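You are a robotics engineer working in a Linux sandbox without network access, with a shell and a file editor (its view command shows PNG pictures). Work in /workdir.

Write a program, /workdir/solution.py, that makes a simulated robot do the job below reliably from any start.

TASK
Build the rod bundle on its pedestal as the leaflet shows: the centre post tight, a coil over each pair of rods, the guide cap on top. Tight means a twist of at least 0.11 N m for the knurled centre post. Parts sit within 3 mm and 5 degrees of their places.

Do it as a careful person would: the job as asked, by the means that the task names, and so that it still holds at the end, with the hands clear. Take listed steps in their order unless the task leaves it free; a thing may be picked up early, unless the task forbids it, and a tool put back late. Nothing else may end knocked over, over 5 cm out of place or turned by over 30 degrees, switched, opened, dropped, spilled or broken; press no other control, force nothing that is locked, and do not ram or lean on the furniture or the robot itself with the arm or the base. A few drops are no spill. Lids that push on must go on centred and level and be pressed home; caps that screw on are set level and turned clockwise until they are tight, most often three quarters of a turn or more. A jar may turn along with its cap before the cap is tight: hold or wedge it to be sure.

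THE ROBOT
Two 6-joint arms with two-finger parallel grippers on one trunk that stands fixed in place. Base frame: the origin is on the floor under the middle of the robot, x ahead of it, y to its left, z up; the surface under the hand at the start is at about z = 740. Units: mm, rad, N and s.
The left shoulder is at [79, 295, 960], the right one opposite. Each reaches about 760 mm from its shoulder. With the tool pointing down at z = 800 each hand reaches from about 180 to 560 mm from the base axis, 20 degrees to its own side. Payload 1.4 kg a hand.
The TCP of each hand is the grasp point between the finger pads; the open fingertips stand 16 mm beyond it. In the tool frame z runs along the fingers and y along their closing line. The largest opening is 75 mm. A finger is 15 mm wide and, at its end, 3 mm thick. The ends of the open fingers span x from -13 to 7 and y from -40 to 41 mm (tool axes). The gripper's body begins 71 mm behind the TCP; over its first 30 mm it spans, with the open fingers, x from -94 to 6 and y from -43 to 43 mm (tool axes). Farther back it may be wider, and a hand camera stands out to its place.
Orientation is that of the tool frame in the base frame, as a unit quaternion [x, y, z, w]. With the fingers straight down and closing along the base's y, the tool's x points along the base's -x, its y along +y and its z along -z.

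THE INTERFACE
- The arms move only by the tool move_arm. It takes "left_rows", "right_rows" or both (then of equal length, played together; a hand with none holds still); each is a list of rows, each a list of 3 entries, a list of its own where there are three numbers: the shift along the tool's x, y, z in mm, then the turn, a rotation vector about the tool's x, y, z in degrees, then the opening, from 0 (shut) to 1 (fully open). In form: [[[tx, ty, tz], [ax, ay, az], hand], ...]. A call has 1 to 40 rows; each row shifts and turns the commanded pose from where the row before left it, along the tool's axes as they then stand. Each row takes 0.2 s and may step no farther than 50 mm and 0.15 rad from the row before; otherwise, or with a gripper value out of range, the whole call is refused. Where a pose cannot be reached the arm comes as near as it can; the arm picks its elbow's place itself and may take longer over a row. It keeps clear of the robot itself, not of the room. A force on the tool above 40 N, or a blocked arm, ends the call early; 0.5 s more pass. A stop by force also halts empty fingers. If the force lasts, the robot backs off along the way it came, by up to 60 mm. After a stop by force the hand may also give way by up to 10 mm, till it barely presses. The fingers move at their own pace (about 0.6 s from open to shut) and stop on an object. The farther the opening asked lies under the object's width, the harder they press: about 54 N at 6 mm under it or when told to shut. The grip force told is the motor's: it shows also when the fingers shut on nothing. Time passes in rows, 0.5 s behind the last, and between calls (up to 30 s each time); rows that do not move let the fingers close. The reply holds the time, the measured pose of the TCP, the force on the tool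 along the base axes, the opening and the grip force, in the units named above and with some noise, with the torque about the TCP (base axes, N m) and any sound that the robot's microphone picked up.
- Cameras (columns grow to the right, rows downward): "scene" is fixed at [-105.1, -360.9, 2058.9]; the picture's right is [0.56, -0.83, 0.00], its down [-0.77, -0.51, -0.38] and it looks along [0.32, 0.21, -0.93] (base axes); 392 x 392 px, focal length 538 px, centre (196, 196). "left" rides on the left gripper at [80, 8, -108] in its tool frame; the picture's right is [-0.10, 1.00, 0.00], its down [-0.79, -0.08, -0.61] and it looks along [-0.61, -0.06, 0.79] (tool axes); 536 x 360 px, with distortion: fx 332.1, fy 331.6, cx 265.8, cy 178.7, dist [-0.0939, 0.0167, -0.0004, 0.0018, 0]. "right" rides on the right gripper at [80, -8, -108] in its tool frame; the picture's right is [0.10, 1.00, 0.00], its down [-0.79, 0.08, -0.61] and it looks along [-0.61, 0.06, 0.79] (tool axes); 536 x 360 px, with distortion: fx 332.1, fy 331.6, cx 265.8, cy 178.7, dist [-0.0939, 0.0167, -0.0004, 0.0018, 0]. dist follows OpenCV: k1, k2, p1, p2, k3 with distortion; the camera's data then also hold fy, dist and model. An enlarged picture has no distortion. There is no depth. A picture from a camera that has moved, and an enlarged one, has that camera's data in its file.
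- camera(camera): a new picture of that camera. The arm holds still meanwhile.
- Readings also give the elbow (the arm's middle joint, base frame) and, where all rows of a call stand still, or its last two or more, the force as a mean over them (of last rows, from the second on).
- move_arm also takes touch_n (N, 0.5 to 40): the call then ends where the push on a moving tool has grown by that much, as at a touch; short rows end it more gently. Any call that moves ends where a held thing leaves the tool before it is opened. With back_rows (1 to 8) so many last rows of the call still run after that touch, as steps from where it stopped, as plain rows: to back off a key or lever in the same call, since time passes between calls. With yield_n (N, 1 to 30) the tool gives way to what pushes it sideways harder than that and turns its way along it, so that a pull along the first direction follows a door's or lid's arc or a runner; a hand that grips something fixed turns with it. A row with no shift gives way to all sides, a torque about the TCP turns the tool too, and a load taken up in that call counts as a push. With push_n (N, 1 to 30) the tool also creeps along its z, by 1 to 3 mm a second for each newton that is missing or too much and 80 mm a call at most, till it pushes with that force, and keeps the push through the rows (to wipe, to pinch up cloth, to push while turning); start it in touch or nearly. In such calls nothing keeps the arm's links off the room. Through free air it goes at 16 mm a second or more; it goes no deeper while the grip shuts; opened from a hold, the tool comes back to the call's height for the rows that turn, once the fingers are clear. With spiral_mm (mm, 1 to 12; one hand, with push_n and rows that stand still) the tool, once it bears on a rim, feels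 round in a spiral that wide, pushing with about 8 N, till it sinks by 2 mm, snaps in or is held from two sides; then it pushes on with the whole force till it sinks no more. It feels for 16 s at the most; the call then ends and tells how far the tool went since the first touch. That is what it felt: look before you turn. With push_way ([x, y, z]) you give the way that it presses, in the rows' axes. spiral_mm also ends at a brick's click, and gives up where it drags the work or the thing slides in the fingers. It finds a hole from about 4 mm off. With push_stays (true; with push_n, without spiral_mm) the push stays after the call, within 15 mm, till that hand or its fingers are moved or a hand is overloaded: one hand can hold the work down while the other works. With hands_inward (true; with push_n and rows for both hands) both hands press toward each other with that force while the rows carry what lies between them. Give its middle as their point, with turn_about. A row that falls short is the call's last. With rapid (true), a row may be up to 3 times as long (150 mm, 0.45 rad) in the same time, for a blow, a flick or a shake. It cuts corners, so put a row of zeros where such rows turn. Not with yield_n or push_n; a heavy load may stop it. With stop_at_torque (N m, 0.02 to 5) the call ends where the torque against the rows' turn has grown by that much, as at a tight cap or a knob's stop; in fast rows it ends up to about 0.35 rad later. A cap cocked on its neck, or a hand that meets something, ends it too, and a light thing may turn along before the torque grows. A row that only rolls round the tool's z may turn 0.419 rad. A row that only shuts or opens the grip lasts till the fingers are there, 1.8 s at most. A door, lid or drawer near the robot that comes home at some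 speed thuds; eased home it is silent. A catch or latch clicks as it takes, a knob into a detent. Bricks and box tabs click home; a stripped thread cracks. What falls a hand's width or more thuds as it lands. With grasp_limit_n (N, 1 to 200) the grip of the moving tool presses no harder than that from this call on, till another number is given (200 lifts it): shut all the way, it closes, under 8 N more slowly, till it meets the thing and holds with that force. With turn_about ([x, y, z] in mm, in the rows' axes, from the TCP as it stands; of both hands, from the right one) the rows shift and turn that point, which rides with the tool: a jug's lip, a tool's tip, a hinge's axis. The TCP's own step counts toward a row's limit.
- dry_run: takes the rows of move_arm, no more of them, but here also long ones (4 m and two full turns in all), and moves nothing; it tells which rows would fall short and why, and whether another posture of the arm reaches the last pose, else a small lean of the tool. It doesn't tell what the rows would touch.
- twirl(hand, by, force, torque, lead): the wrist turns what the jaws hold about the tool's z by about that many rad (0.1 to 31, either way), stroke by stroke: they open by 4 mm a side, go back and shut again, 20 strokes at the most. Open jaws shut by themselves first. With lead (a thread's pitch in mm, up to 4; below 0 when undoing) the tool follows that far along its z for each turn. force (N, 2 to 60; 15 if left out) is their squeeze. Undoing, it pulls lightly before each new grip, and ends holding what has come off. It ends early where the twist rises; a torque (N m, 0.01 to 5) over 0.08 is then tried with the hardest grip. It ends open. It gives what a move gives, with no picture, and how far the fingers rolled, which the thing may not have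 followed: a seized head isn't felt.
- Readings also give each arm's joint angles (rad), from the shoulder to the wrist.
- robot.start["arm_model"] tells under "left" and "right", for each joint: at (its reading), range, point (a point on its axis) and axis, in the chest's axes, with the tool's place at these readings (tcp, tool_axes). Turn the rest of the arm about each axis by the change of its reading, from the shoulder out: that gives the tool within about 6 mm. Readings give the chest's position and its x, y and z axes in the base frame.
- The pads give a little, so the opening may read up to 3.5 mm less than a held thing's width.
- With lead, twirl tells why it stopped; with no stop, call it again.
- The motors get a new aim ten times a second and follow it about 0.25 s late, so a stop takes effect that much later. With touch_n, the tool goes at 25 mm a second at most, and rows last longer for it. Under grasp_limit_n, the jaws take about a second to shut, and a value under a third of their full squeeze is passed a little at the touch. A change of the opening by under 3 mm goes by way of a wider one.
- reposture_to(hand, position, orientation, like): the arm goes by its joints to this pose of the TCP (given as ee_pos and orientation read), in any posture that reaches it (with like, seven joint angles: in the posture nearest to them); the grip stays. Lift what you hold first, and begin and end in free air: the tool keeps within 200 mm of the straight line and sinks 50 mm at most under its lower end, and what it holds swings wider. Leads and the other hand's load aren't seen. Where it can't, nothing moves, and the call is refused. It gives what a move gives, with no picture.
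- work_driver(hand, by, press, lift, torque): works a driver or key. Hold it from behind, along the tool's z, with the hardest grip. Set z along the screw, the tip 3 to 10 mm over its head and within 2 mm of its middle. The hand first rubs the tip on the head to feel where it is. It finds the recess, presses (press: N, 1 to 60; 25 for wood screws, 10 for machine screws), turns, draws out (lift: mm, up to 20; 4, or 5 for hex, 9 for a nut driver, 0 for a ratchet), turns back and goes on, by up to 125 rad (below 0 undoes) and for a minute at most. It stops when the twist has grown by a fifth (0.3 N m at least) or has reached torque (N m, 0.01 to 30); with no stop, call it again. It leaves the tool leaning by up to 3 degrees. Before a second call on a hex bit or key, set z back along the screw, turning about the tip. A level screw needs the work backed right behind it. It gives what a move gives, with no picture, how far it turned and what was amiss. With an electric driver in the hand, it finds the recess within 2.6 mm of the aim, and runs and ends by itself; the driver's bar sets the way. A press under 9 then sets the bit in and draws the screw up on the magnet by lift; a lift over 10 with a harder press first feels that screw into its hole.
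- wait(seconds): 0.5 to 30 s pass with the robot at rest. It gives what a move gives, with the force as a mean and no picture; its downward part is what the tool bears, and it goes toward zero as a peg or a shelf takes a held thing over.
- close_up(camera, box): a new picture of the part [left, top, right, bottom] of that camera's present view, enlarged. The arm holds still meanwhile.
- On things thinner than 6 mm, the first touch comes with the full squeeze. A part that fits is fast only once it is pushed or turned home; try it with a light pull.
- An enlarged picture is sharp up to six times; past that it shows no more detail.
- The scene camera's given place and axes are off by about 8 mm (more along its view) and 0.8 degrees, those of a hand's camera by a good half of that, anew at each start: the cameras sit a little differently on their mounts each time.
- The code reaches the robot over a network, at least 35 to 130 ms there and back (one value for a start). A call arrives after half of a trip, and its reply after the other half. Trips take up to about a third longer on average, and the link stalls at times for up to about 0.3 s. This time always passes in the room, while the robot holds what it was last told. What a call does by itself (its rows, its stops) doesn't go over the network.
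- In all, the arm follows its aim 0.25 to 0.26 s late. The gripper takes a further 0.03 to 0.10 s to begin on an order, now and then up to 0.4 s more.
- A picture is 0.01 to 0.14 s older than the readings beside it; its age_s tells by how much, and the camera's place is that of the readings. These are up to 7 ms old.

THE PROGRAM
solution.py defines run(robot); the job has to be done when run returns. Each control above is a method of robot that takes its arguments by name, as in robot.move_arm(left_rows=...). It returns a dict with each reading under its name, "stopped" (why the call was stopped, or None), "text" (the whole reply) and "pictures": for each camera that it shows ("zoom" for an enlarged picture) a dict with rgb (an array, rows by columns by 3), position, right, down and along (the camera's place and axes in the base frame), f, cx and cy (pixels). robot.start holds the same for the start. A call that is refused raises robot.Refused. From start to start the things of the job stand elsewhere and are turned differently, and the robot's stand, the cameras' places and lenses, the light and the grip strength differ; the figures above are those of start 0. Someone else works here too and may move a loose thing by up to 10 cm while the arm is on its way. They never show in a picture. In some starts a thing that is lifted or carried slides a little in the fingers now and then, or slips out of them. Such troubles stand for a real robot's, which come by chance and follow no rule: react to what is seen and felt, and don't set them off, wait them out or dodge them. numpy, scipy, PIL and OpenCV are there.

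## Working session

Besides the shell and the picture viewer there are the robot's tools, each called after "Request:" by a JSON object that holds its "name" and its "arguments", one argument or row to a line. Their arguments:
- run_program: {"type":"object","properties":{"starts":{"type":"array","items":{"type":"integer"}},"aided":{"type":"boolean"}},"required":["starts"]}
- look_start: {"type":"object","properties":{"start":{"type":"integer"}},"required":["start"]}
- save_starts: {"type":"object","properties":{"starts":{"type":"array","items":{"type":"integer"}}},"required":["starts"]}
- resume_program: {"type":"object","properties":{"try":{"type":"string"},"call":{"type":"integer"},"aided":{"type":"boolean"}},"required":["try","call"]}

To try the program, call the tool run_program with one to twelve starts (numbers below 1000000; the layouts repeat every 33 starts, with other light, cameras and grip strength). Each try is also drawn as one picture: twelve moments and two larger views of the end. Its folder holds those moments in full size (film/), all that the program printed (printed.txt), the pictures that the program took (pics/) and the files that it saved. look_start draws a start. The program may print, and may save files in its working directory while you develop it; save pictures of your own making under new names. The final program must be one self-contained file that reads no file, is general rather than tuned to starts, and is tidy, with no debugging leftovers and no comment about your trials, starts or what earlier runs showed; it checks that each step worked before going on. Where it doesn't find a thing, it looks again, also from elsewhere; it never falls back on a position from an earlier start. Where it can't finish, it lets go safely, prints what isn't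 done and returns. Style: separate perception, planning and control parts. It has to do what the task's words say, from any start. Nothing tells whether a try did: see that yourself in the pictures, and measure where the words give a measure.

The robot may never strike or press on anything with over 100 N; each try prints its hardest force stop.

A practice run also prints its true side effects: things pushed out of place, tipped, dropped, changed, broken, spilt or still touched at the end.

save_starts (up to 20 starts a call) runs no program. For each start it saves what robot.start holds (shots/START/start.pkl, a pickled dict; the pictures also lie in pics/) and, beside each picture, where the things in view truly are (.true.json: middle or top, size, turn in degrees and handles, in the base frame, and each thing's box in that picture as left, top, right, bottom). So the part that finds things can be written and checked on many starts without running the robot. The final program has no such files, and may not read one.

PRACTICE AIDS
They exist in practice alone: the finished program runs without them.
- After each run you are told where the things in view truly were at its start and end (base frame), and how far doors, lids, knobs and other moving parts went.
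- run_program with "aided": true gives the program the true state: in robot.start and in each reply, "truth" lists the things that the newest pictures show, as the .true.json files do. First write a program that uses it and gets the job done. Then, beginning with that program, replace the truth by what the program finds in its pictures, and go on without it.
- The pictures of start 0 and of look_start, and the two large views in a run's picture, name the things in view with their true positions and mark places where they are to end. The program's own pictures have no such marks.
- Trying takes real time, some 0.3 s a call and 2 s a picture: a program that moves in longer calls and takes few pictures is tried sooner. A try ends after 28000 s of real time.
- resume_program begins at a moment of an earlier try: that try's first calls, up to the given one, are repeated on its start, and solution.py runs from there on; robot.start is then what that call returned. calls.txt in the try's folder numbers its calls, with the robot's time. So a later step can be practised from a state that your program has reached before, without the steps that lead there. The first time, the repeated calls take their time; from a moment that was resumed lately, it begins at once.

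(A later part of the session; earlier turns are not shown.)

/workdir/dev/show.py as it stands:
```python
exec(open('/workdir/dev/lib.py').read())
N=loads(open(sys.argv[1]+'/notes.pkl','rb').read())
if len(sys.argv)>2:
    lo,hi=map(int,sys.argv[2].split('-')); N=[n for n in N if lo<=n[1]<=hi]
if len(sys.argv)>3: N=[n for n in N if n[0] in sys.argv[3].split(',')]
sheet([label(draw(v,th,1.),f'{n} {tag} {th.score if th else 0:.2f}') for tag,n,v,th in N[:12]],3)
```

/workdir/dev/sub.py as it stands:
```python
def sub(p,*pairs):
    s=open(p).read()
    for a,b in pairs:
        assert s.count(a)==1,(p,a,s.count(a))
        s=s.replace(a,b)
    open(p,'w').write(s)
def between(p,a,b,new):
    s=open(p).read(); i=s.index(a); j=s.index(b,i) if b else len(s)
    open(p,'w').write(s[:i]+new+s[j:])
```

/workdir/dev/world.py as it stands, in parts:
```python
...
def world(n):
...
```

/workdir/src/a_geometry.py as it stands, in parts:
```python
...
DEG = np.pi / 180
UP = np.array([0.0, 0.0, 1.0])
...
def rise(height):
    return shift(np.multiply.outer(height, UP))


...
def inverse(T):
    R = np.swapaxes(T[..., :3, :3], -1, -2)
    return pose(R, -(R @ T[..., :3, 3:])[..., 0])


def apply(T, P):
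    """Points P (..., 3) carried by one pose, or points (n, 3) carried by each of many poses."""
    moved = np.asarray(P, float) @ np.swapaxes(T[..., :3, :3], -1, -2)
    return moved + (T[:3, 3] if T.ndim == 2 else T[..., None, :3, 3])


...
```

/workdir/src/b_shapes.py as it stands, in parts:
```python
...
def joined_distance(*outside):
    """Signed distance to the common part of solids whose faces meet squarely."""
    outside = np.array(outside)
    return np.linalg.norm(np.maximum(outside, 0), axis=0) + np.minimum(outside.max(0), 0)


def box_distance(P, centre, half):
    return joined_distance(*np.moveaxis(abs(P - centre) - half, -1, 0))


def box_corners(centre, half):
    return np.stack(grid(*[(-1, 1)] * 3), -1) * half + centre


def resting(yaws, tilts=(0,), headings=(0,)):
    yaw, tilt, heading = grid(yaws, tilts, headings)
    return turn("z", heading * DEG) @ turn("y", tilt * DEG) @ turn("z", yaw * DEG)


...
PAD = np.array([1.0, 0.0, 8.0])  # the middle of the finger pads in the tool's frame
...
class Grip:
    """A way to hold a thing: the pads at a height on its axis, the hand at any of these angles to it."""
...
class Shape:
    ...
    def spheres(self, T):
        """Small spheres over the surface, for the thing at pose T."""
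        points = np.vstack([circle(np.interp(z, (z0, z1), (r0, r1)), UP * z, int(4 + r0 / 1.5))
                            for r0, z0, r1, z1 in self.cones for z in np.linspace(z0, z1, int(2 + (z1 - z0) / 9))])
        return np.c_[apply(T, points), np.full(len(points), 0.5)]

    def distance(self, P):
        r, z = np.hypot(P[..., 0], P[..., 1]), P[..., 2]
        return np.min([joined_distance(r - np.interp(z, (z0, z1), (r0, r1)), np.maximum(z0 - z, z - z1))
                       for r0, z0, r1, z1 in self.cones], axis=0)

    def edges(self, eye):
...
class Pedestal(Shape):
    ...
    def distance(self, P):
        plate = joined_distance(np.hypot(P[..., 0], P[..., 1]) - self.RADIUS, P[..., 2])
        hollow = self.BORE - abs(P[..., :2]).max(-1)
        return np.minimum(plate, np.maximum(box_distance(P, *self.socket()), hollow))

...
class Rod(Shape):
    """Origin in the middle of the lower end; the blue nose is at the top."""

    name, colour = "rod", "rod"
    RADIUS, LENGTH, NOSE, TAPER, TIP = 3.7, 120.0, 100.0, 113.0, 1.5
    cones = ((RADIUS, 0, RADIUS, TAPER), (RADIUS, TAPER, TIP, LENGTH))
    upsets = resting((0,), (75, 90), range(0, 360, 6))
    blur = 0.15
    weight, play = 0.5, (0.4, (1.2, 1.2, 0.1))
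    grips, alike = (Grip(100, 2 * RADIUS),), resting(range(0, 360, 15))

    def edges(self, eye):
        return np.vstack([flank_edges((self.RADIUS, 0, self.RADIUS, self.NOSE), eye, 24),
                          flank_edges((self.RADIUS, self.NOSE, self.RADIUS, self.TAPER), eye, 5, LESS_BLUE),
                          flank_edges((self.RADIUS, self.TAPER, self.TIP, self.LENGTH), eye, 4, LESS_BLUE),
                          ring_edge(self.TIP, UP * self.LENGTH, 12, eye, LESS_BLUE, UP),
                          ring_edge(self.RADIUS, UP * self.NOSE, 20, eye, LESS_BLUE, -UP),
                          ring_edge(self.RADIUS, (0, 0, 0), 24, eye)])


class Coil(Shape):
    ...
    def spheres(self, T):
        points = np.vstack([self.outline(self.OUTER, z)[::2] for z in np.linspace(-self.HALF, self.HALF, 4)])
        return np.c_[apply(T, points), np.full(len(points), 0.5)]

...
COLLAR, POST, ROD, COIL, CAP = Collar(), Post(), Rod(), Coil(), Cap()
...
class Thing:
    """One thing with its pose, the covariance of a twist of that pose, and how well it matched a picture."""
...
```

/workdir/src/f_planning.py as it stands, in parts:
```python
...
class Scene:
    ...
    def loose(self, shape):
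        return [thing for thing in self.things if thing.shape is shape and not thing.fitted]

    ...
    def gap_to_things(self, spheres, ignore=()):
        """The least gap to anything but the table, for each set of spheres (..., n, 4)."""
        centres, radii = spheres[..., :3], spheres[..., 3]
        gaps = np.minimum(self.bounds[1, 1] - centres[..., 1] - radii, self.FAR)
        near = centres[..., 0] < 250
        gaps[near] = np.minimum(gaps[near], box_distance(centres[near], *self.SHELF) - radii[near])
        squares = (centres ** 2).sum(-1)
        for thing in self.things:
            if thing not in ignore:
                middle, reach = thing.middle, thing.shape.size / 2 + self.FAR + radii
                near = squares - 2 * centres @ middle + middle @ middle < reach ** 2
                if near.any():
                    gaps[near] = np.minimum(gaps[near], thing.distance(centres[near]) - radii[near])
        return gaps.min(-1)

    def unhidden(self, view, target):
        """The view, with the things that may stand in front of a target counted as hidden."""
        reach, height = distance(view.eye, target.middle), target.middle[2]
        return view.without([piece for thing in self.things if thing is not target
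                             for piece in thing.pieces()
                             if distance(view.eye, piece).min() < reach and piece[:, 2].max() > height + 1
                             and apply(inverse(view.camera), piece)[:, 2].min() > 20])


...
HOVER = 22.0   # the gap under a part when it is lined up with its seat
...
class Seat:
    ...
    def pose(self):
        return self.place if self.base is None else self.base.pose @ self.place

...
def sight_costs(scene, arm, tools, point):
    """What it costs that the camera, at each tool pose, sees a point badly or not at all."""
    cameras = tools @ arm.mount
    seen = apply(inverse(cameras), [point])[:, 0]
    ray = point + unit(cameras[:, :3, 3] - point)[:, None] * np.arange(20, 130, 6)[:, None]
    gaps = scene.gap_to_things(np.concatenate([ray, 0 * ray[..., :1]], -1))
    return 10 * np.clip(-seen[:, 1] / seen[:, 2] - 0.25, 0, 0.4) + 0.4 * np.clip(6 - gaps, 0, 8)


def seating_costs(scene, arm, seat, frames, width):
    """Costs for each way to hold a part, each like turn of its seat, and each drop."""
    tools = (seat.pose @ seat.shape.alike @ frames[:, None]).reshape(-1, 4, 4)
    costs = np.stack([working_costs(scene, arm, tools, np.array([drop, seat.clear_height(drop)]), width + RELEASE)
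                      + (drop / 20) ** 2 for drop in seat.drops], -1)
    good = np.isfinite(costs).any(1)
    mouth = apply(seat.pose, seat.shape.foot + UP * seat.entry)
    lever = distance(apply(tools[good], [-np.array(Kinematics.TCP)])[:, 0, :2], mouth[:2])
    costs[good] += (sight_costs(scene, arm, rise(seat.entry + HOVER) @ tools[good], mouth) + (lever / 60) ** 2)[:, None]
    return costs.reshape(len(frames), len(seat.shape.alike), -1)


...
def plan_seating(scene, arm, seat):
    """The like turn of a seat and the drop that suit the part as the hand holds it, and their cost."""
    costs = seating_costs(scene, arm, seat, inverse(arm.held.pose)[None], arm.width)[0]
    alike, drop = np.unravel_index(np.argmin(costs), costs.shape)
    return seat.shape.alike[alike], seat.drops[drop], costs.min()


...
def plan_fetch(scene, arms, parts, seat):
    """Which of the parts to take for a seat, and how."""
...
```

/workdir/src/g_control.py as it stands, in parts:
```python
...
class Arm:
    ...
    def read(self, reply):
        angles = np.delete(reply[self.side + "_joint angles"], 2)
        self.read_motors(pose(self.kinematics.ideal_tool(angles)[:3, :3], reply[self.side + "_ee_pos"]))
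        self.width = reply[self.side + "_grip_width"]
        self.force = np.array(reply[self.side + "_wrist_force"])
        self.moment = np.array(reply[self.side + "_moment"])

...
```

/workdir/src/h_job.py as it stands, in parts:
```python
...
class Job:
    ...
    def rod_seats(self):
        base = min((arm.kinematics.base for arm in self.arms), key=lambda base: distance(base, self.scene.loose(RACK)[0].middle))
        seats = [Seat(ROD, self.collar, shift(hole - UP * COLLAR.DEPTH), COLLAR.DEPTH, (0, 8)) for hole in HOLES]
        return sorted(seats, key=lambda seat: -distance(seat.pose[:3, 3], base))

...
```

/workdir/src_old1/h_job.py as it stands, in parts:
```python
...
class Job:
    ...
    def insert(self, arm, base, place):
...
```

```bash
cd /workdir; cat runs/020_start29/printed.txt | cut -c1-220 | head -40; python dev/show.py runs/020_start29 200-330 held,see
```

```text
[188 340s] grasp: left cost 6.8 w 7/31 pitch 20 h 100 rod [435.3 147.2 809.6] tilt 0.0 sc 0.00/0
[190 346s] see: rod [435.2 147.4 809.4] tilt 0.6 sc 0.82/47 [ 0.  -0.5 -0.2 -0.6 -0.1 -0. ]
[195 351s] closed: 2.83 6.50 [-0.9  1.7 -1.4  0.   0.1  0.2]
[198 354s] held: rod [436.3 149.7 853.5] tilt 1.2 sc 0.73/38 [ 1.  -0.1  0.4  0.7  0.1 -1.5]
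joints [ 38.99  38.84  60.04  68.9   73.56 -51.34]
[201 359s] held: rod [413.7  -2.7 885.4] tilt 0.7 sc 0.81/59 [ 0.   0.  -0.1 -0.1 -0.9  0.3]
[201 359s] see: collar [384.4 -10.2 805.2] tilt 0.4 sc 0.87/102 [ 0.2  0.8 -0.4  0.3 -0.   0.1]
206 367.1 OUT F 1.5 o [-0. -0.] hov [-1.52  0.1   9.59] | down [-0.3  0.9 -1.8] | R2.0 [-0.5  1.3 -1.8] | R3.5 [ 0.2  2.  -1.7] | R5.0 [ 0.2  2.  -1.7]
212 375.2 OUT F 3.0 o [ 0. -0.] hov [-1.05 -0.11  2.28] | down [-0.6  1.  -1.7] | R2.0 [ 0.3  1.9 -1.7] | R3.5 [ 0.9  3.1 -1.5] | R5.0 [ 0.5  3.  -1.7]
218 384.1 OUT F 1.5 o [1.54 1.97] hov [ 2.37 -1.01  9.04] | down [ 0.9  2.5 -1.1] | R2.0 [ 0.7  3.  -1.3] | R3.5 [ 1.4  3.6 -1.4] | R5.0 [ 0.6  4.9 -1.5]
[221 386s] held: rod [413.9  -2.9 886.3] tilt 0.6 sc 0.80/59 [ 0.   0.   0.1  0.  -0.  -0. ]
[221 386s] see: collar [383.7 -11.3 805.6] tilt 0.3 sc 0.86/102 [-0.5 -0.2  0.1  0.1 -0.  -0.1]
224 391.1 IN  F 3.0 o [ 2.37 -0.8 ] hov [ 2.56 -2.48 15.47] | down [ 1.7 -2.4 -2. ] | R2.0 [ 2.  -1.7 -2.5]
230 399.9 OUT F 1.5 o [-1.32  3.24] hov [-2.47  4.83  3.04] | down [-1.7  4.6 -2. ] | R2.0 [-2.4  4.9 -0.9] | R3.5 [-0.7  3.7 -1.2] | R5.0 [ 1.5  3.7 -1.8]
234 405.0 IN  F 3.0 o [-3.1   1.63] hov [-2.03  0.01  9.66] | down [-3.3  2.1 -2.2] | R2.0 [-3.4  2.2 -2.5]
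[237 407s] held: rod [413.2  -2.3 888.2] tilt 0.8 sc 0.82/60 [-0.1  0.1 -0.2 -0.1 -0.1  0.3]
[237 407s] see: collar [384.6 -10.4 805. ] tilt 0.5 sc 0.91/106 [ 0.3  0.7 -0.6  0.3  0.1  0.1]
239 410.1 IN  F 1.5 o [ 0. -0.] hov [-0.11 -2.22 11.37] | down [-1.6 -1.7 -8.7]
245 419.1 OUT F 3.0 o [-0.  0.] hov [0.61 2.46 7.73] | down [ 1.7  0.1 -1.2] | R2.0 [ 1.9  0.4 -1.5] | R3.5 [ 2.1  0.2 -1.2] | R5.0 [ 1.5  1.  -1.8]
251 427.6 OUT F 1.5 o [-2.38 -0.76] hov [ 0.67 -2.86  9.75] | down [-5.8 -0.1 -0.8] | R2.0 [-5.6 -0.2 -0.9] | R3.5 [-3.4  0.2 -1.1] | R5.0 [-2.3 -0.8 -1.8]
[254 430s] held: rod [415.   -3.9 891.3] tilt 1.2 sc 0.75/55 [-0.  -0.   0.1  0.1  0.1 -0.4]
[254 430s] see: collar [384.3 -10.1 805.8] tilt 0.3 sc 0.85/96 [ 0.1  1.   0.2  0.2 -0.2  0.1]
257 434.4 IN  F 3.0 o [2.46 0.43] hov [ 3.04 -2.73 12.59] | down [ 2.   2.2 -2.4] | R2.0 [ 2.1  2.1 -2.6]
260 437.6 IN  F 1.5 o [ 0.07 -3.5 ] hov [ 0.61 -3.04  5.89] | down [-1.4 -1.8 -4.1]
263 441.4 IN  F 3.0 o [-3.4  -0.82] hov [-4.33 -2.99  7.99] | down [-5.4  1.8 -2.5]
[266 443s] held: rod [414.3  -2.3 890.2] tilt 1.1 sc 0.83/60 [-0.   0.   0.1  0.1 -0.  -0.1]
[266 443s] see: collar [384.4 -10.1 805. ] tilt 0.3 sc 0.82/94 [ 0.2  1.  -0.5  0.1 -0.1  0.1]
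271 451.7 OUT F 1.5 o [-0.  0.] hov [-0.49 -1.1   8.24] | down [-1.7  0.6 -1.4] | R2.0 [-1.   0.8 -1.8] | R3.5 [-0.9  0.8 -1.9] | R5.0 [-0.5  0.8 -1.6]
277 460.1 OUT F 3.0 o [ 0. -0.] hov [-0.    0.33  4.31] | down [-0.2  1.3 -1.7] | R2.0 [ 1.   2.6 -1.9] | R3.5 [ 1.5  2.4 -1.7] | R5.0 [ 1.2  4.2 -1.6]
283 468.9 OUT F 1.5 o [-0.82  2.36] hov [-1.97 -0.74  6.76] | down [-2.8  4.1 -1.1] | R2.0 [-3.2  5.2 -1.1] | R3.5 [-3.4  5.4 -1.4] | R5.0 [-0.4  6.6 -0.9]
[286 471s] held: rod [413.9  -4.  888. ] tilt 1.1 sc 0.90/65 [ 0.   0.  -0.3  0.  -0.1 -0. ]
[286 471s] see: collar [383.5 -11.3 805.8] tilt 0.3 sc 0.88/101 [-0.7 -0.2  0.2  0.2 -0.1  0. ]
291 479.0 OUT F 3.0 o [-2.39  0.72] hov [-1.39 -2.59  9.76] | down [-6.1  4.5 -2.3] | R2.0 [-5.5  4.7 -2. ] | R3.5 [-4.8  4.7 -1.7] | R5.0 [-4.7  5.  -2.4]
297 487.9 OUT F 1.5 o [2.33 2.61] hov [ 4.59 -0.57  9.76] | down [ 1.3  3.4 -1.8] | R2.0 [ 0.5  4.4 -2.1] | R3.5 [ 2.   4.6 -1.8] | R5.0 [ 2.7  4.  -1.6]
303 496.6 OUT F 3.0 o [-2.87  2.01] hov [-2.75  2.22  8.05] | down [-3.   0.6 -2.2] | R2.0 [-3.1  0.7 -2.2] | R3.5 [-3.1  1.2 -2.5] | R5.0 [-2.1  1.1 -2.1]
[306 499s] held: rod [413.3  -3.9 888.9] tilt 1.1 sc 0.90/66 [ 0.2  0.  -0.1 -0.1 -0.1  0.3]
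[306 499s] see: collar [384.8 -10.5 805.8] tilt 0.4 sc 0.88/99 [ 0.6  0.6  0.3  0.2 -0.   0. ]
311 507.2 OUT F 1.5 o [0. 0.] hov [ 1.51 -2.1  13.77] | down [-1.2  0.4 -2.1] | R2.0 [-1.1  0.8 -2.2] | R3.5 [-0.3  0.8 -2.1] | R5.0 [ 0.3  1.5 -2.1]
317 515.7 OUT F 3.0 o [-0.  0.] hov [1.18 0.   5.41] | down [-1.6  3.1 -1.7] | R2.0 [-1.   4.1 -2.1] | R3.5 [-1.1  3.6 -2.2] | R5.0 [-0.5  4.5 -2.3]
320 519.4 IN  F 1.5 o [-0.  -2.5] hov [ 1.48 -4.04 10.26] | down [-2.2 -1.8 -4.2]
```

View /workdir/v/a.png

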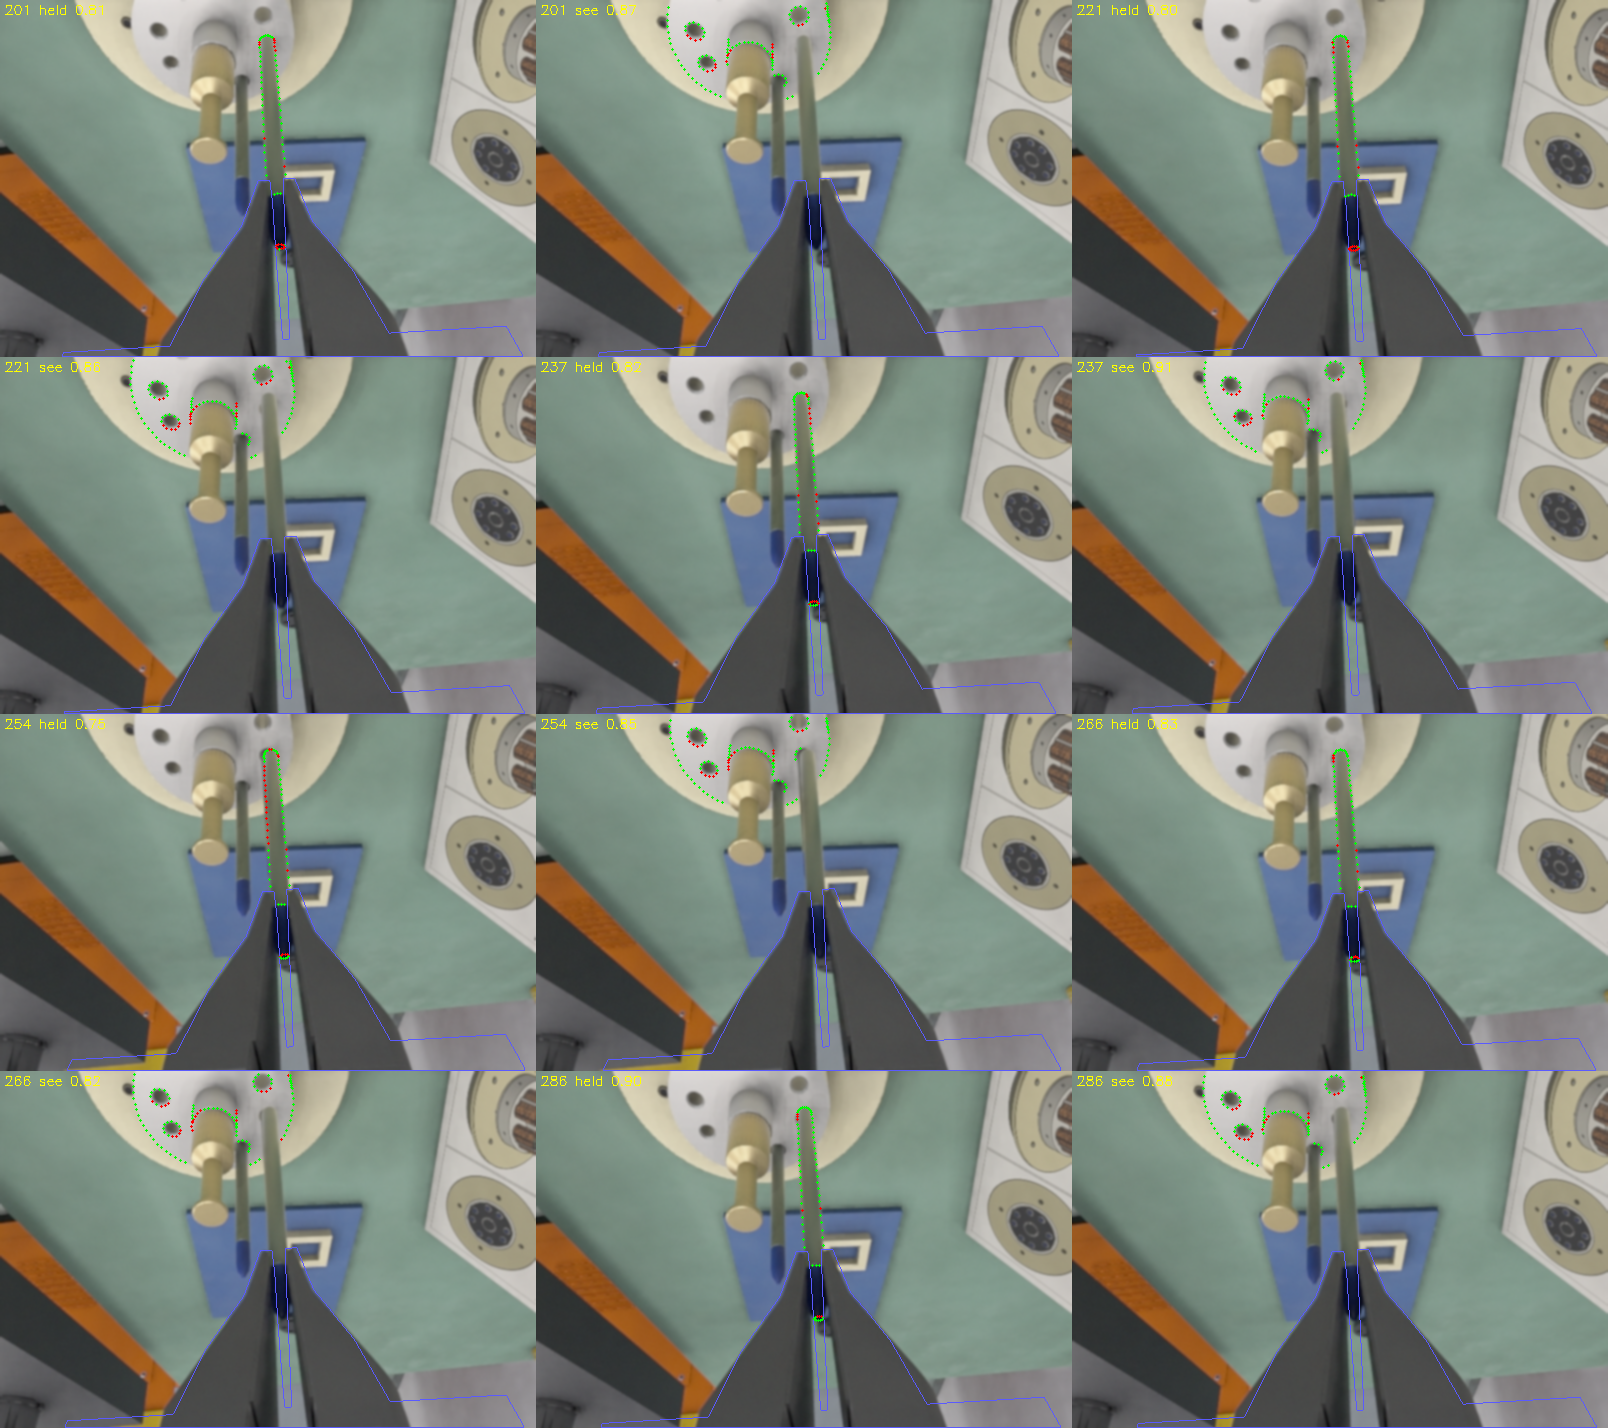

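```bash
cd /workdir && cat dev/p1.py dev/p2.py
```

```text
exec(open('/workdir/dev/world.py').read())
def desc(g):
    z=g.frame[:3,2]; return f'{g.arm.side[0]} w{g.width:.0f} p{np.arctan2(np.hypot(z[0],z[1]),-z[2])/DEG*(1 if g.frame[2,0]<=0 else -1):.0f}'
seen=set()
HOVER=float(sys.argv[1])
for n in (25,9,30,16,11):
    job=world(n); sc=job.scene; P=tuple(job.pedestal.pose[:2,3])
    if P in seen: continue
    seen.add(P); C=Thing(COLLAR,job.pedestal.pose@rise(34.),fitted=True)
    sc.things=[t for t in sc.things if t.shape in(PEDESTAL,LEAFLET,RACK)]+[C,Thing(POST,C.pose@rise(20.),fitted=True)]+[Thing(ROD,C.pose@shift(h-UP*20),fitted=True) for h in HOLES]
    t=time.time(); line=f'{n} {P}: '
    for k,Q in enumerate(QUARTERS):
        seat=Seat(COIL,C,Q@shift((PAIR_RADIUS,0,17)),100,(0,8,16,24,32,40,48,56,64,72,80))
        line+='\n    '+['far','left','near','right'][k]
        for arm in job.arms:
            g=cheapest(that_seat(sc,all_grasps([arm],COIL),seat))
            if g.arm is None: line+='  | none'; continue
            arm.held=Thing(COIL,inverse(g.frame)); arm.width=g.width; a,d,c=plan_seating(sc,arm,seat); arm.held=None
            line+=f'  | {desc(replace(g,frame=a@g.frame))} drop {d} cost {g.cost:.1f}'
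    print(line,f'{time.time()-t:.1f}s',flush=True)
exec(open('/workdir/dev/world.py').read())
def desc(g):
    z=g.frame[:3,2]; return f'{g.arm.side[0]}w{g.width:.0f}p{np.arctan2(np.hypot(z[0],z[1]),-z[2])/DEG*(1 if g.frame[2,0]<=0 else -1):.0f}'
def spots(job):
    x,y=np.arange(190,700,10),np.arange(-600,560,10); cells=np.stack(grid(x,y,[TABLE_Z]),-1); P=job.pedestal.pose[:3,3]; rack=job.scene.loose(RACK)[0]
    room=np.minimum(np.minimum(box_distance(apply(inverse(rack.pose),cells),np.array([-30,0,0]),np.array([85,100,99])),box_distance(cells,P+(0,-195,0),np.array([75,85,99]))),cells[:,0]-170)
    room=np.minimum(room,distance(cells[:,:2],P[:2])-82)
    return np.c_[cells,room]
for n in map(int,sys.argv[1:]) if sys.argv[1:] else range(33):
    job=world(n); sc=job.scene; sc.spots=spots(job)
    C=Thing(COLLAR,job.pedestal.pose@rise(34.),fitted=True)
    seats=[Seat(COLLAR,job.pedestal,rise(34.),9),Seat(POST,C,rise(25.),7)]
    seats+=[Seat(ROD,C,shift(h-UP*20),20,(0,8)) for h in sorted(HOLES,key=lambda h:-distance(apply(C.pose,h),job.arms[0].kinematics.base))]
    seats+=[Seat(COIL,C,QUARTERS[k]@shift((PAIR_RADIUS,0,17)),100,tuple(range(0,81,8))) for k in (0,3,1,2)]+[Seat(CAP,C,rise(92.),16)]
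    line=f'{n} {job.pedestal.pose[:2,3]}:'; T0=time.time()
    for seat in seats:
        shape=seat.shape; t=time.time()
        if not sc.loose(shape): line+=f' [no {shape.name}]'
        else:
          onward=that_seat(sc,all_grasps(job.arms,shape),seat)
          for leg in range(3):
            opts=[]
            for part in sorted(sc.loose(shape),key=lambda p:distance(p.middle,seat.pose[:3,3]*(0,1,1)))[:2 if shape is ROD else 4]:
                d=cheapest(that_take(sc,onward,part)); opts.append((d,seat,part))
            g,to,part=min(opts,key=lambda o:o[0].cost)
            if g.cost>cheapest(onward).cost+RELAY+8:
                for _,_,p in list(opts):
                    opts.append((*plan_delivery(sc,that_take(sc,all_grasps(job.arms,shape),p),onward,seat),p))
                    if opts[-1][0].cost<g.cost: break
                g,to,part=min(opts,key=lambda o:o[0].cost)
            if g.arm is None: line+=f' **{shape.name} NONE**'; break
            sc.things.remove(part); g.arm.held=Thing(shape,inverse(g.frame)); g.arm.width=g.width; a,d,c=plan_seating(sc,g.arm,to); g.arm.held=None
            line+=f' {shape.name[:3]}:{desc(replace(g,frame=a@g.frame))}'+(f'd{d}' if d else '')+f'={g.cost:.0f}'
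            if to is seat: break
            line+=f'>{to.pose[:2,3].astype(int)}'; sc.things.append(Thing(shape,to.pose))
        sc.things.append(Thing(shape,seat.pose@(rise(-5.) if shape is POST else np.eye(4)),fitted=True))
    print(line,f'{time.time()-T0:.0f}s',flush=True)
```

```bash
cd /workdir && python - <<'E'
import sys; sys.path.insert(0,'dev')
from sub import *
sub('src/b_shapes.py',
('''    grips, alike = (Grip(100, 2 * RADIUS),), resting(range(0, 360, 15))
''','''    grips = tuple(Grip(height, 7.4, cost, pitches=range(-20, 91, 10)) for height, cost in ((100, 0), (82, 0.3), (64, 0.6)))
    alike = resting(range(0, 360, 15))
'''))
E
cat > dev/p3.py <<'E'
exec(open('/workdir/dev/world.py').read())
def desc(g):
    z=g.frame[:3,2]; return f'{g.arm.side[0]}p{np.arctan2(np.hypot(z[0],z[1]),-z[2])/DEG*(1 if g.frame[2,0]<=0 else -1):.0f}h{apply(g.frame,PAD)[2]:.0f}'
for n in map(int,sys.argv[1:]) if sys.argv[1:] else range(33):
    job=world(n); sc=job.scene
    C=Thing(COLLAR,job.pedestal.pose@rise(34.),fitted=True); sc.things=[t for t in sc.things if t.shape not in(COLLAR,POST)]+[C,Thing(POST,C.pose@rise(20.),fitted=True)]
    job.collar=C; line=f'{n} {job.pedestal.pose[:2,3]}:'; T0=time.time()
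    for seat in job.rod_seats():
        parts=sorted(sc.loose(ROD),key=lambda p:distance(p.middle,seat.pose[:3,3]*(0,1,1)))[:2]
        try: g,part=plan_fetch(sc,job.arms,parts,seat)
        except Setback as e: line+=' NONE'; sc.things.remove(parts[0]); sc.things.append(Thing(ROD,seat.pose,fitted=True)); continue
        sc.things.remove(part); g.arm.held=Thing(ROD,inverse(g.frame)); g.arm.width=g.width; a,d,c=plan_seating(sc,g.arm,seat); g.arm.held=None
        s=apply(inverse(rise(seat.entry)@seat.pose@a@g.frame@g.arm.mount),seat.pose[:3,3]+UP*20); s2=apply(inverse(rise(seat.entry+HOVER)@seat.pose@a@g.frame@g.arm.mount),seat.pose[:3,3]+UP*20)
        line+=f' {desc(g)}'+(f'd{d}' if d else '')+f'={g.cost:.0f}/{c:.0f}({-s[1]/s[2]:.2f},{-s2[1]/s2[2]:.2f})'
        sc.things.append(Thing(ROD,seat.pose,fitted=True))
    print(line,f'{time.time()-T0:.0f}s',flush=True)
E
(python dev/p3.py 25 9 16 0 > /tmp/a.txt &  python dev/p3.py 21 30 29 11 > /tmp/b.txt; wait); cat /tmp/a.txt /tmp/b.txt
```

```text
25 [530. -60.]: rp40h100=10/8(0.65,0.76) rp40h82d8=11/8(0.56,0.67) lp50h100=13/10(0.74,0.88) lp40h100=11/9(0.65,0.76) lp40h100=10/7(0.65,0.76) lp30h82=9/7(0.48,0.57) lp40h100=10/8(0.65,0.76) lp40h100d8=10/8(0.65,0.76) 25s
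9 [480. -10.]: lp30h100d8=8/7(0.57,0.65) lp30h100d8=8/6(0.57,0.65) lp30h100d8=10/8(0.57,0.65) lp30h100d8=8/7(0.57,0.65) lp20h100=7/5(0.48,0.54) lp20h100=6/5(0.48,0.54) lp20h100d8=7/5(0.48,0.54) lp20h100d8=7/6(0.48,0.54) 36s
16 [480.  40.]: lp30h100d8=8/6(0.56,0.65) lp20h100=7/5(0.48,0.54) lp20h100d8=8/7(0.48,0.54) lp20h100d8=7/6(0.48,0.54) lp20h100=6/5(0.48,0.54) lp20h100d8=6/5(0.48,0.54) lp20h100d8=7/5(0.48,0.54) lp20h100d8=7/5(0.48,0.54) 37s
0 [380. -60.]: rp20h100=6/4(0.48,0.55) lp20h100=6/5(0.48,0.54) lp20h100=8/6(0.48,0.54) lp-10h64=7/5(0.19,0.22) lp20h100d8=6/5(0.48,0.54) lp20h100d8=6/5(0.48,0.54) lp-10h100=6/5(0.24,0.26) lp20h100d8=6/5(0.48,0.54) 59s
21 [480. -60.]: rp30h100d8=9/6(0.57,0.65) rp40h100=10/7(0.66,0.77) lp40h100=10/8(0.65,0.76) lp40h100=10/8(0.65,0.76) lp30h100d8=8/6(0.56,0.64) lp30h100d8=8/6(0.56,0.64) lp30h100d8=8/7(0.56,0.64) lp30h100d8=9/7(0.56,0.64) 32s
30 [ 480. -160.]: rp20h100=6/4(0.48,0.54) rp30h100d8=9/7(0.57,0.65) rp30h100d8=8/6(0.57,0.65) rp30h100d8=10/8(0.57,0.65) rp30h100=9/6(0.57,0.65) rp40h100=9/7(0.66,0.77) lp40h100=10/9(0.65,0.76) rp40h100d8=10/8(0.66,0.77) 33s
29 [380. -10.]: lp20h100d8=6/5(0.48,0.55) lp-10h82=6/4(0.22,0.25) lp0h64=5/4(0.25,0.30) lp-10h64=7/5(0.20,0.23) lp-10h100=6/4(0.24,0.27) lp10h100d8=5/4(0.40,0.45) lp10h100d8=6/5(0.40,0.45) lp10h100d8=6/5(0.40,0.45) 56s
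11 [430. -10.]: lp20h100=6/5(0.48,0.55) lp20h100=6/5(0.48,0.55) lp-10h64=7/5(0.20,0.23) lp20h100d8=7/6(0.48,0.55) lp20h100d8=6/5(0.48,0.55) lp20h100d8=6/5(0.48,0.55) lp20h100d8=7/5(0.48,0.55) lp20h100d8=6/5(0.48,0.55) 41s
```

```bash
cd /workdir && python - <<'E'
import sys; sys.path.insert(0,'dev')
from sub import *
sub('src/f_planning.py',
('''    return 10 * np.clip(-seen[:, 1] / seen[:, 2] - 0.25, 0, 0.4) + 0.4 * np.clip(6 - gaps, 0, 8)
''','''    upward = -seen[:, 1] / seen[:, 2]
    return np.interp(upward, (0.25, 0.45, 0.5, 0.56, 0.8), (0, 1, 2, 7, 9)) + 0.4 * np.clip(6 - gaps, 0, 8)
'''),
('''sight_costs(scene, arm, rise(seat.entry + HOVER) @ tools[good], mouth)''','''sight_costs(scene, arm, rise(seat.entry) @ tools[good], mouth)'''))
E
(python dev/p3.py 25 9 16 > /tmp/a.txt &  python dev/p3.py 21 30 0 > /tmp/b.txt; wait); cat /tmp/a.txt /tmp/b.txt; python -m cProfile -s tottime dev/p3.py 29 | head -25
```

```text
25 [530. -60.]: rp40h64d8=9/6(0.46,0.58) rp40h64d8=10/6(0.46,0.58) lp50h64d8=11/8(0.50,0.64) lp50h64d8=11/8(0.50,0.64) lp40h64d8=9/6(0.45,0.57) lp30h82=8/5(0.48,0.57) lp40h64d8=8/6(0.45,0.57) lp50h64d8=13/10(0.50,0.64) 29s
9 [480. -10.]: rp40h64d8=9/5(0.45,0.57) lp30h82d8=9/6(0.49,0.58) lp40h64d8=9/6(0.46,0.59) lp30h82d8=7/5(0.49,0.58) lp20h100=5/4(0.48,0.54) lp20h100=5/3(0.48,0.54) lp20h100d8=6/4(0.48,0.54) lp20h100d8=6/5(0.48,0.54) 31s
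16 [480.  40.]: lp20h82d8=7/4(0.42,0.49) lp20h100=5/4(0.48,0.54) lp20h100d8=7/5(0.48,0.54) lp20h100d8=6/4(0.48,0.54) lp20h100=5/3(0.48,0.54) lp20h100d8=5/3(0.48,0.54) lp20h100d8=5/4(0.48,0.54) lp20h100d8=5/4(0.48,0.54) 36s
21 [480. -60.]: rp30h82d8=8/4(0.49,0.58) rp40h64d8=9/6(0.46,0.58) lp40h64d8=10/6(0.45,0.57) lp40h64d8=8/6(0.45,0.57) lp30h82d8=7/4(0.48,0.57) lp30h82d8=6/4(0.48,0.57) lp30h82d8=8/5(0.48,0.57) lp30h100d8=11/10(0.56,0.64) 35s
30 [ 480. -160.]: rp20h100=5/3(0.48,0.54) rp20h82d8=8/4(0.42,0.49) rp30h82d8=8/5(0.49,0.58) lp50h64d8=11/8(0.50,0.65) rp30h82d8=7/4(0.49,0.58) rp30h82d8=8/5(0.49,0.58) lp40h64=10/8(0.45,0.57) lp50h64d8=13/10(0.50,0.65) 32s
0 [380. -60.]: rp20h82d8=5/3(0.43,0.49) lp20h100=5/3(0.48,0.54) lp20h100=6/5(0.48,0.54) lp20h100d8=6/4(0.48,0.54) lp20h100d8=5/3(0.48,0.54) lp20h100d8=5/3(0.48,0.54) lp20h100d8=5/4(0.48,0.54) lp20h100d8=5/4(0.48,0.54) 38s
29 [380. -10.]: lp20h100d8=5/3(0.48,0.55) lp20h100=5/3(0.48,0.55) lp20h100d8=5/4(0.48,0.55) lp20h100d8=5/4(0.48,0.55) lp10h100d8=4/3(0.40,0.45) lp10h100d8=4/3(0.40,0.45) lp10h100d8=5/3(0.40,0.45) lp10h100d8=5/3(0.40,0.45) 23s
         1633647 function calls (1617443 primitive calls) in 23.521 seconds

   Ordered by: internal time

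   ncalls  tottime  percall  cumtime  percall filename:lineno(function)
      162   11.945    0.074   17.455    0.108 f_planning.py:30(gap_to_things)
     4884    1.690    0.000    1.710    0.000 a_geometry.py:50(apply)
    45532    1.507    0.000    1.507    0.000 {method 'reduce' of 'numpy.ufunc' objects}
     1220    1.403    0.001    4.036    0.003 b_shapes.py:139(distance)
     4392    0.845    0.000    1.097    0.000 _linalg.py:2623(norm)
      138    0.813    0.006    0.813    0.006 {method 'argsort' of 'numpy.ndarray' objects}
     3100    0.795    0.000    0.795    0.000 {built-in method numpy._core._multiarray_umath.interp}
     3873    0.768    0.000    2.358    0.001 b_shapes.py:57(joined_distance)
      138    0.323    0.002    0.764    0.006 f_planning.py:60(carried)
    12275    0.296    0.000    0.296    0.000 {built-in method numpy.array}
      138    0.250    0.002    0.271    0.002 f_planning.py:54(gap_to_table)
      556    0.232    0.000    0.468    0.001 c_robot.py:23(links)
      138    0.189    0.001   21.960    0.159 f_planning.py:207(working_costs)
     3658    0.185    0.000    0.201    0.000 a_geometry.py:37(turn)
      276    0.142    0.001    0.748    0.003 c_robot.py:56(gravity_torque)
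      416    0.127    0.000    0.294    0.001 b_shapes.py:63(box_distance)
      138    0.092    0.001    0.938    0.007 _arraysetops_impl.py:348(_unique1d)
     4302    0.092    0.000    0.218    0.000 numeric.py:1556(cross)
      138    0.089    0.001    1.358    0.010 f_planning.py:66(hand_spheres)
```

```bash
cd /workdir && python - <<'E'
import sys; sys.path.insert(0,'dev')
from sub import *
between('src/f_planning.py','        centres, radii = spheres[..., :3], spheres[..., 3]\n        gaps = np.minimum(self.bounds','    def unhidden','''        centres, radii = spheres.reshape(-1, 4)[:, :3], spheres[..., 3].ravel()
        low, high = np.array(centres.T - radii, order="C"), np.array(centres.T + radii, order="C")
        gaps = np.minimum(self.bounds[1, 1] - high[1], self.FAR)
        solids = [(apply(thing.pose, thing.shape.corners), thing.distance) for thing in self.things if thing not in ignore]
        for corners, gap in solids + [(box_corners(*self.SHELF), lambda P: box_distance(P, *self.SHELF))]:
            near = np.flatnonzero(low[2] < corners[:, 2].max() + self.FAR)
            for axis in (1, 0):
                near = near[(low[axis, near] < corners[:, axis].max() + self.FAR)
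                            & (high[axis, near] > corners[:, axis].min() - self.FAR)]
            if len(near):
                gaps[near] = np.minimum(gaps[near], gap(centres[near]) - radii[near])
        return gaps.reshape(spheres.shape[:-1]).min(-1)

''')
sub('src/b_shapes.py',('''    outside = np.array(outside)
    return np.linalg.norm(np.maximum(outside, 0), axis=0) + np.minimum(outside.max(0), 0)
''','''    return np.sqrt(sum(np.maximum(gap, 0) ** 2 for gap in outside)) + np.minimum(np.maximum.reduce(outside), 0)
'''),
('''        r, z = np.hypot(P[..., 0], P[..., 1]), P[..., 2]
        return np.min([joined_distance(r - np.interp(z, (z0, z1), (r0, r1)), np.maximum(z0 - z, z - z1))
                       for r0, z0, r1, z1 in self.cones], axis=0)
''','''        r, z = np.sqrt(P[..., 0] ** 2 + P[..., 1] ** 2), P[..., 2]
        return np.min([joined_distance(r - (r0 if r0 == r1 else np.interp(z, (z0, z1), (r0, r1))), np.maximum(z0 - z, z - z1))
                       for r0, z0, r1, z1 in self.cones], axis=0)
'''))
E
python -m cProfile -s tottime dev/p3.py 29 | head -25
```

```text
29 [380. -10.]: lp20h100d8=5/3(0.48,0.55) lp20h100=5/3(0.48,0.55) lp20h100d8=5/4(0.48,0.55) lp20h100d8=5/4(0.48,0.55) lp10h100d8=4/3(0.40,0.45) lp10h100d8=4/3(0.40,0.45) lp10h100d8=5/3(0.40,0.45) lp10h100d8=5/3(0.40,0.45) 17s
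         1669722 function calls (1653522 primitive calls) in 17.772 seconds

   Ordered by: internal time

   ncalls  tottime  percall  cumtime  percall filename:lineno(function)
      162    5.485    0.034   10.475    0.065 f_planning.py:30(gap_to_things)
     4826    2.740    0.001    2.755    0.001 a_geometry.py:50(apply)
    53308    1.094    0.000    1.094    0.000 {method 'reduce' of 'numpy.ufunc' objects}
      138    1.039    0.008    1.039    0.008 {method 'argsort' of 'numpy.ndarray' objects}
     1171    1.009    0.001    3.152    0.003 b_shapes.py:138(distance)
     3720    0.499    0.000    1.599    0.000 b_shapes.py:57(joined_distance)
     9693    0.471    0.000    0.471    0.000 {built-in method numpy.array}
     3102    0.417    0.000    0.417    0.000 {method 'nonzero' of 'numpy.ndarray' objects}
      138    0.399    0.003    0.942    0.007 f_planning.py:60(carried)
    11758    0.393    0.000    0.393    0.000 b_shapes.py:59(<genexpr>)
     1152    0.349    0.000    0.349    0.000 {built-in method numpy._core._multiarray_umath.interp}
      138    0.327    0.002    0.377    0.003 f_planning.py:54(gap_to_table)
      138    0.291    0.002   16.289    0.118 f_planning.py:207(working_costs)
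      556    0.289    0.001    0.587    0.001 c_robot.py:23(links)
     3658    0.224    0.000    0.243    0.000 a_geometry.py:37(turn)
      276    0.190    0.001    0.952    0.003 c_robot.py:56(gravity_torque)
      138    0.132    0.001    1.723    0.012 f_planning.py:66(hand_spheres)
     4258    0.118    0.000    0.278    0.000 numeric.py:1556(cross)
    88/85    0.117    0.001    0.121    0.001 {built-in method _imp.create_dynamic}
```

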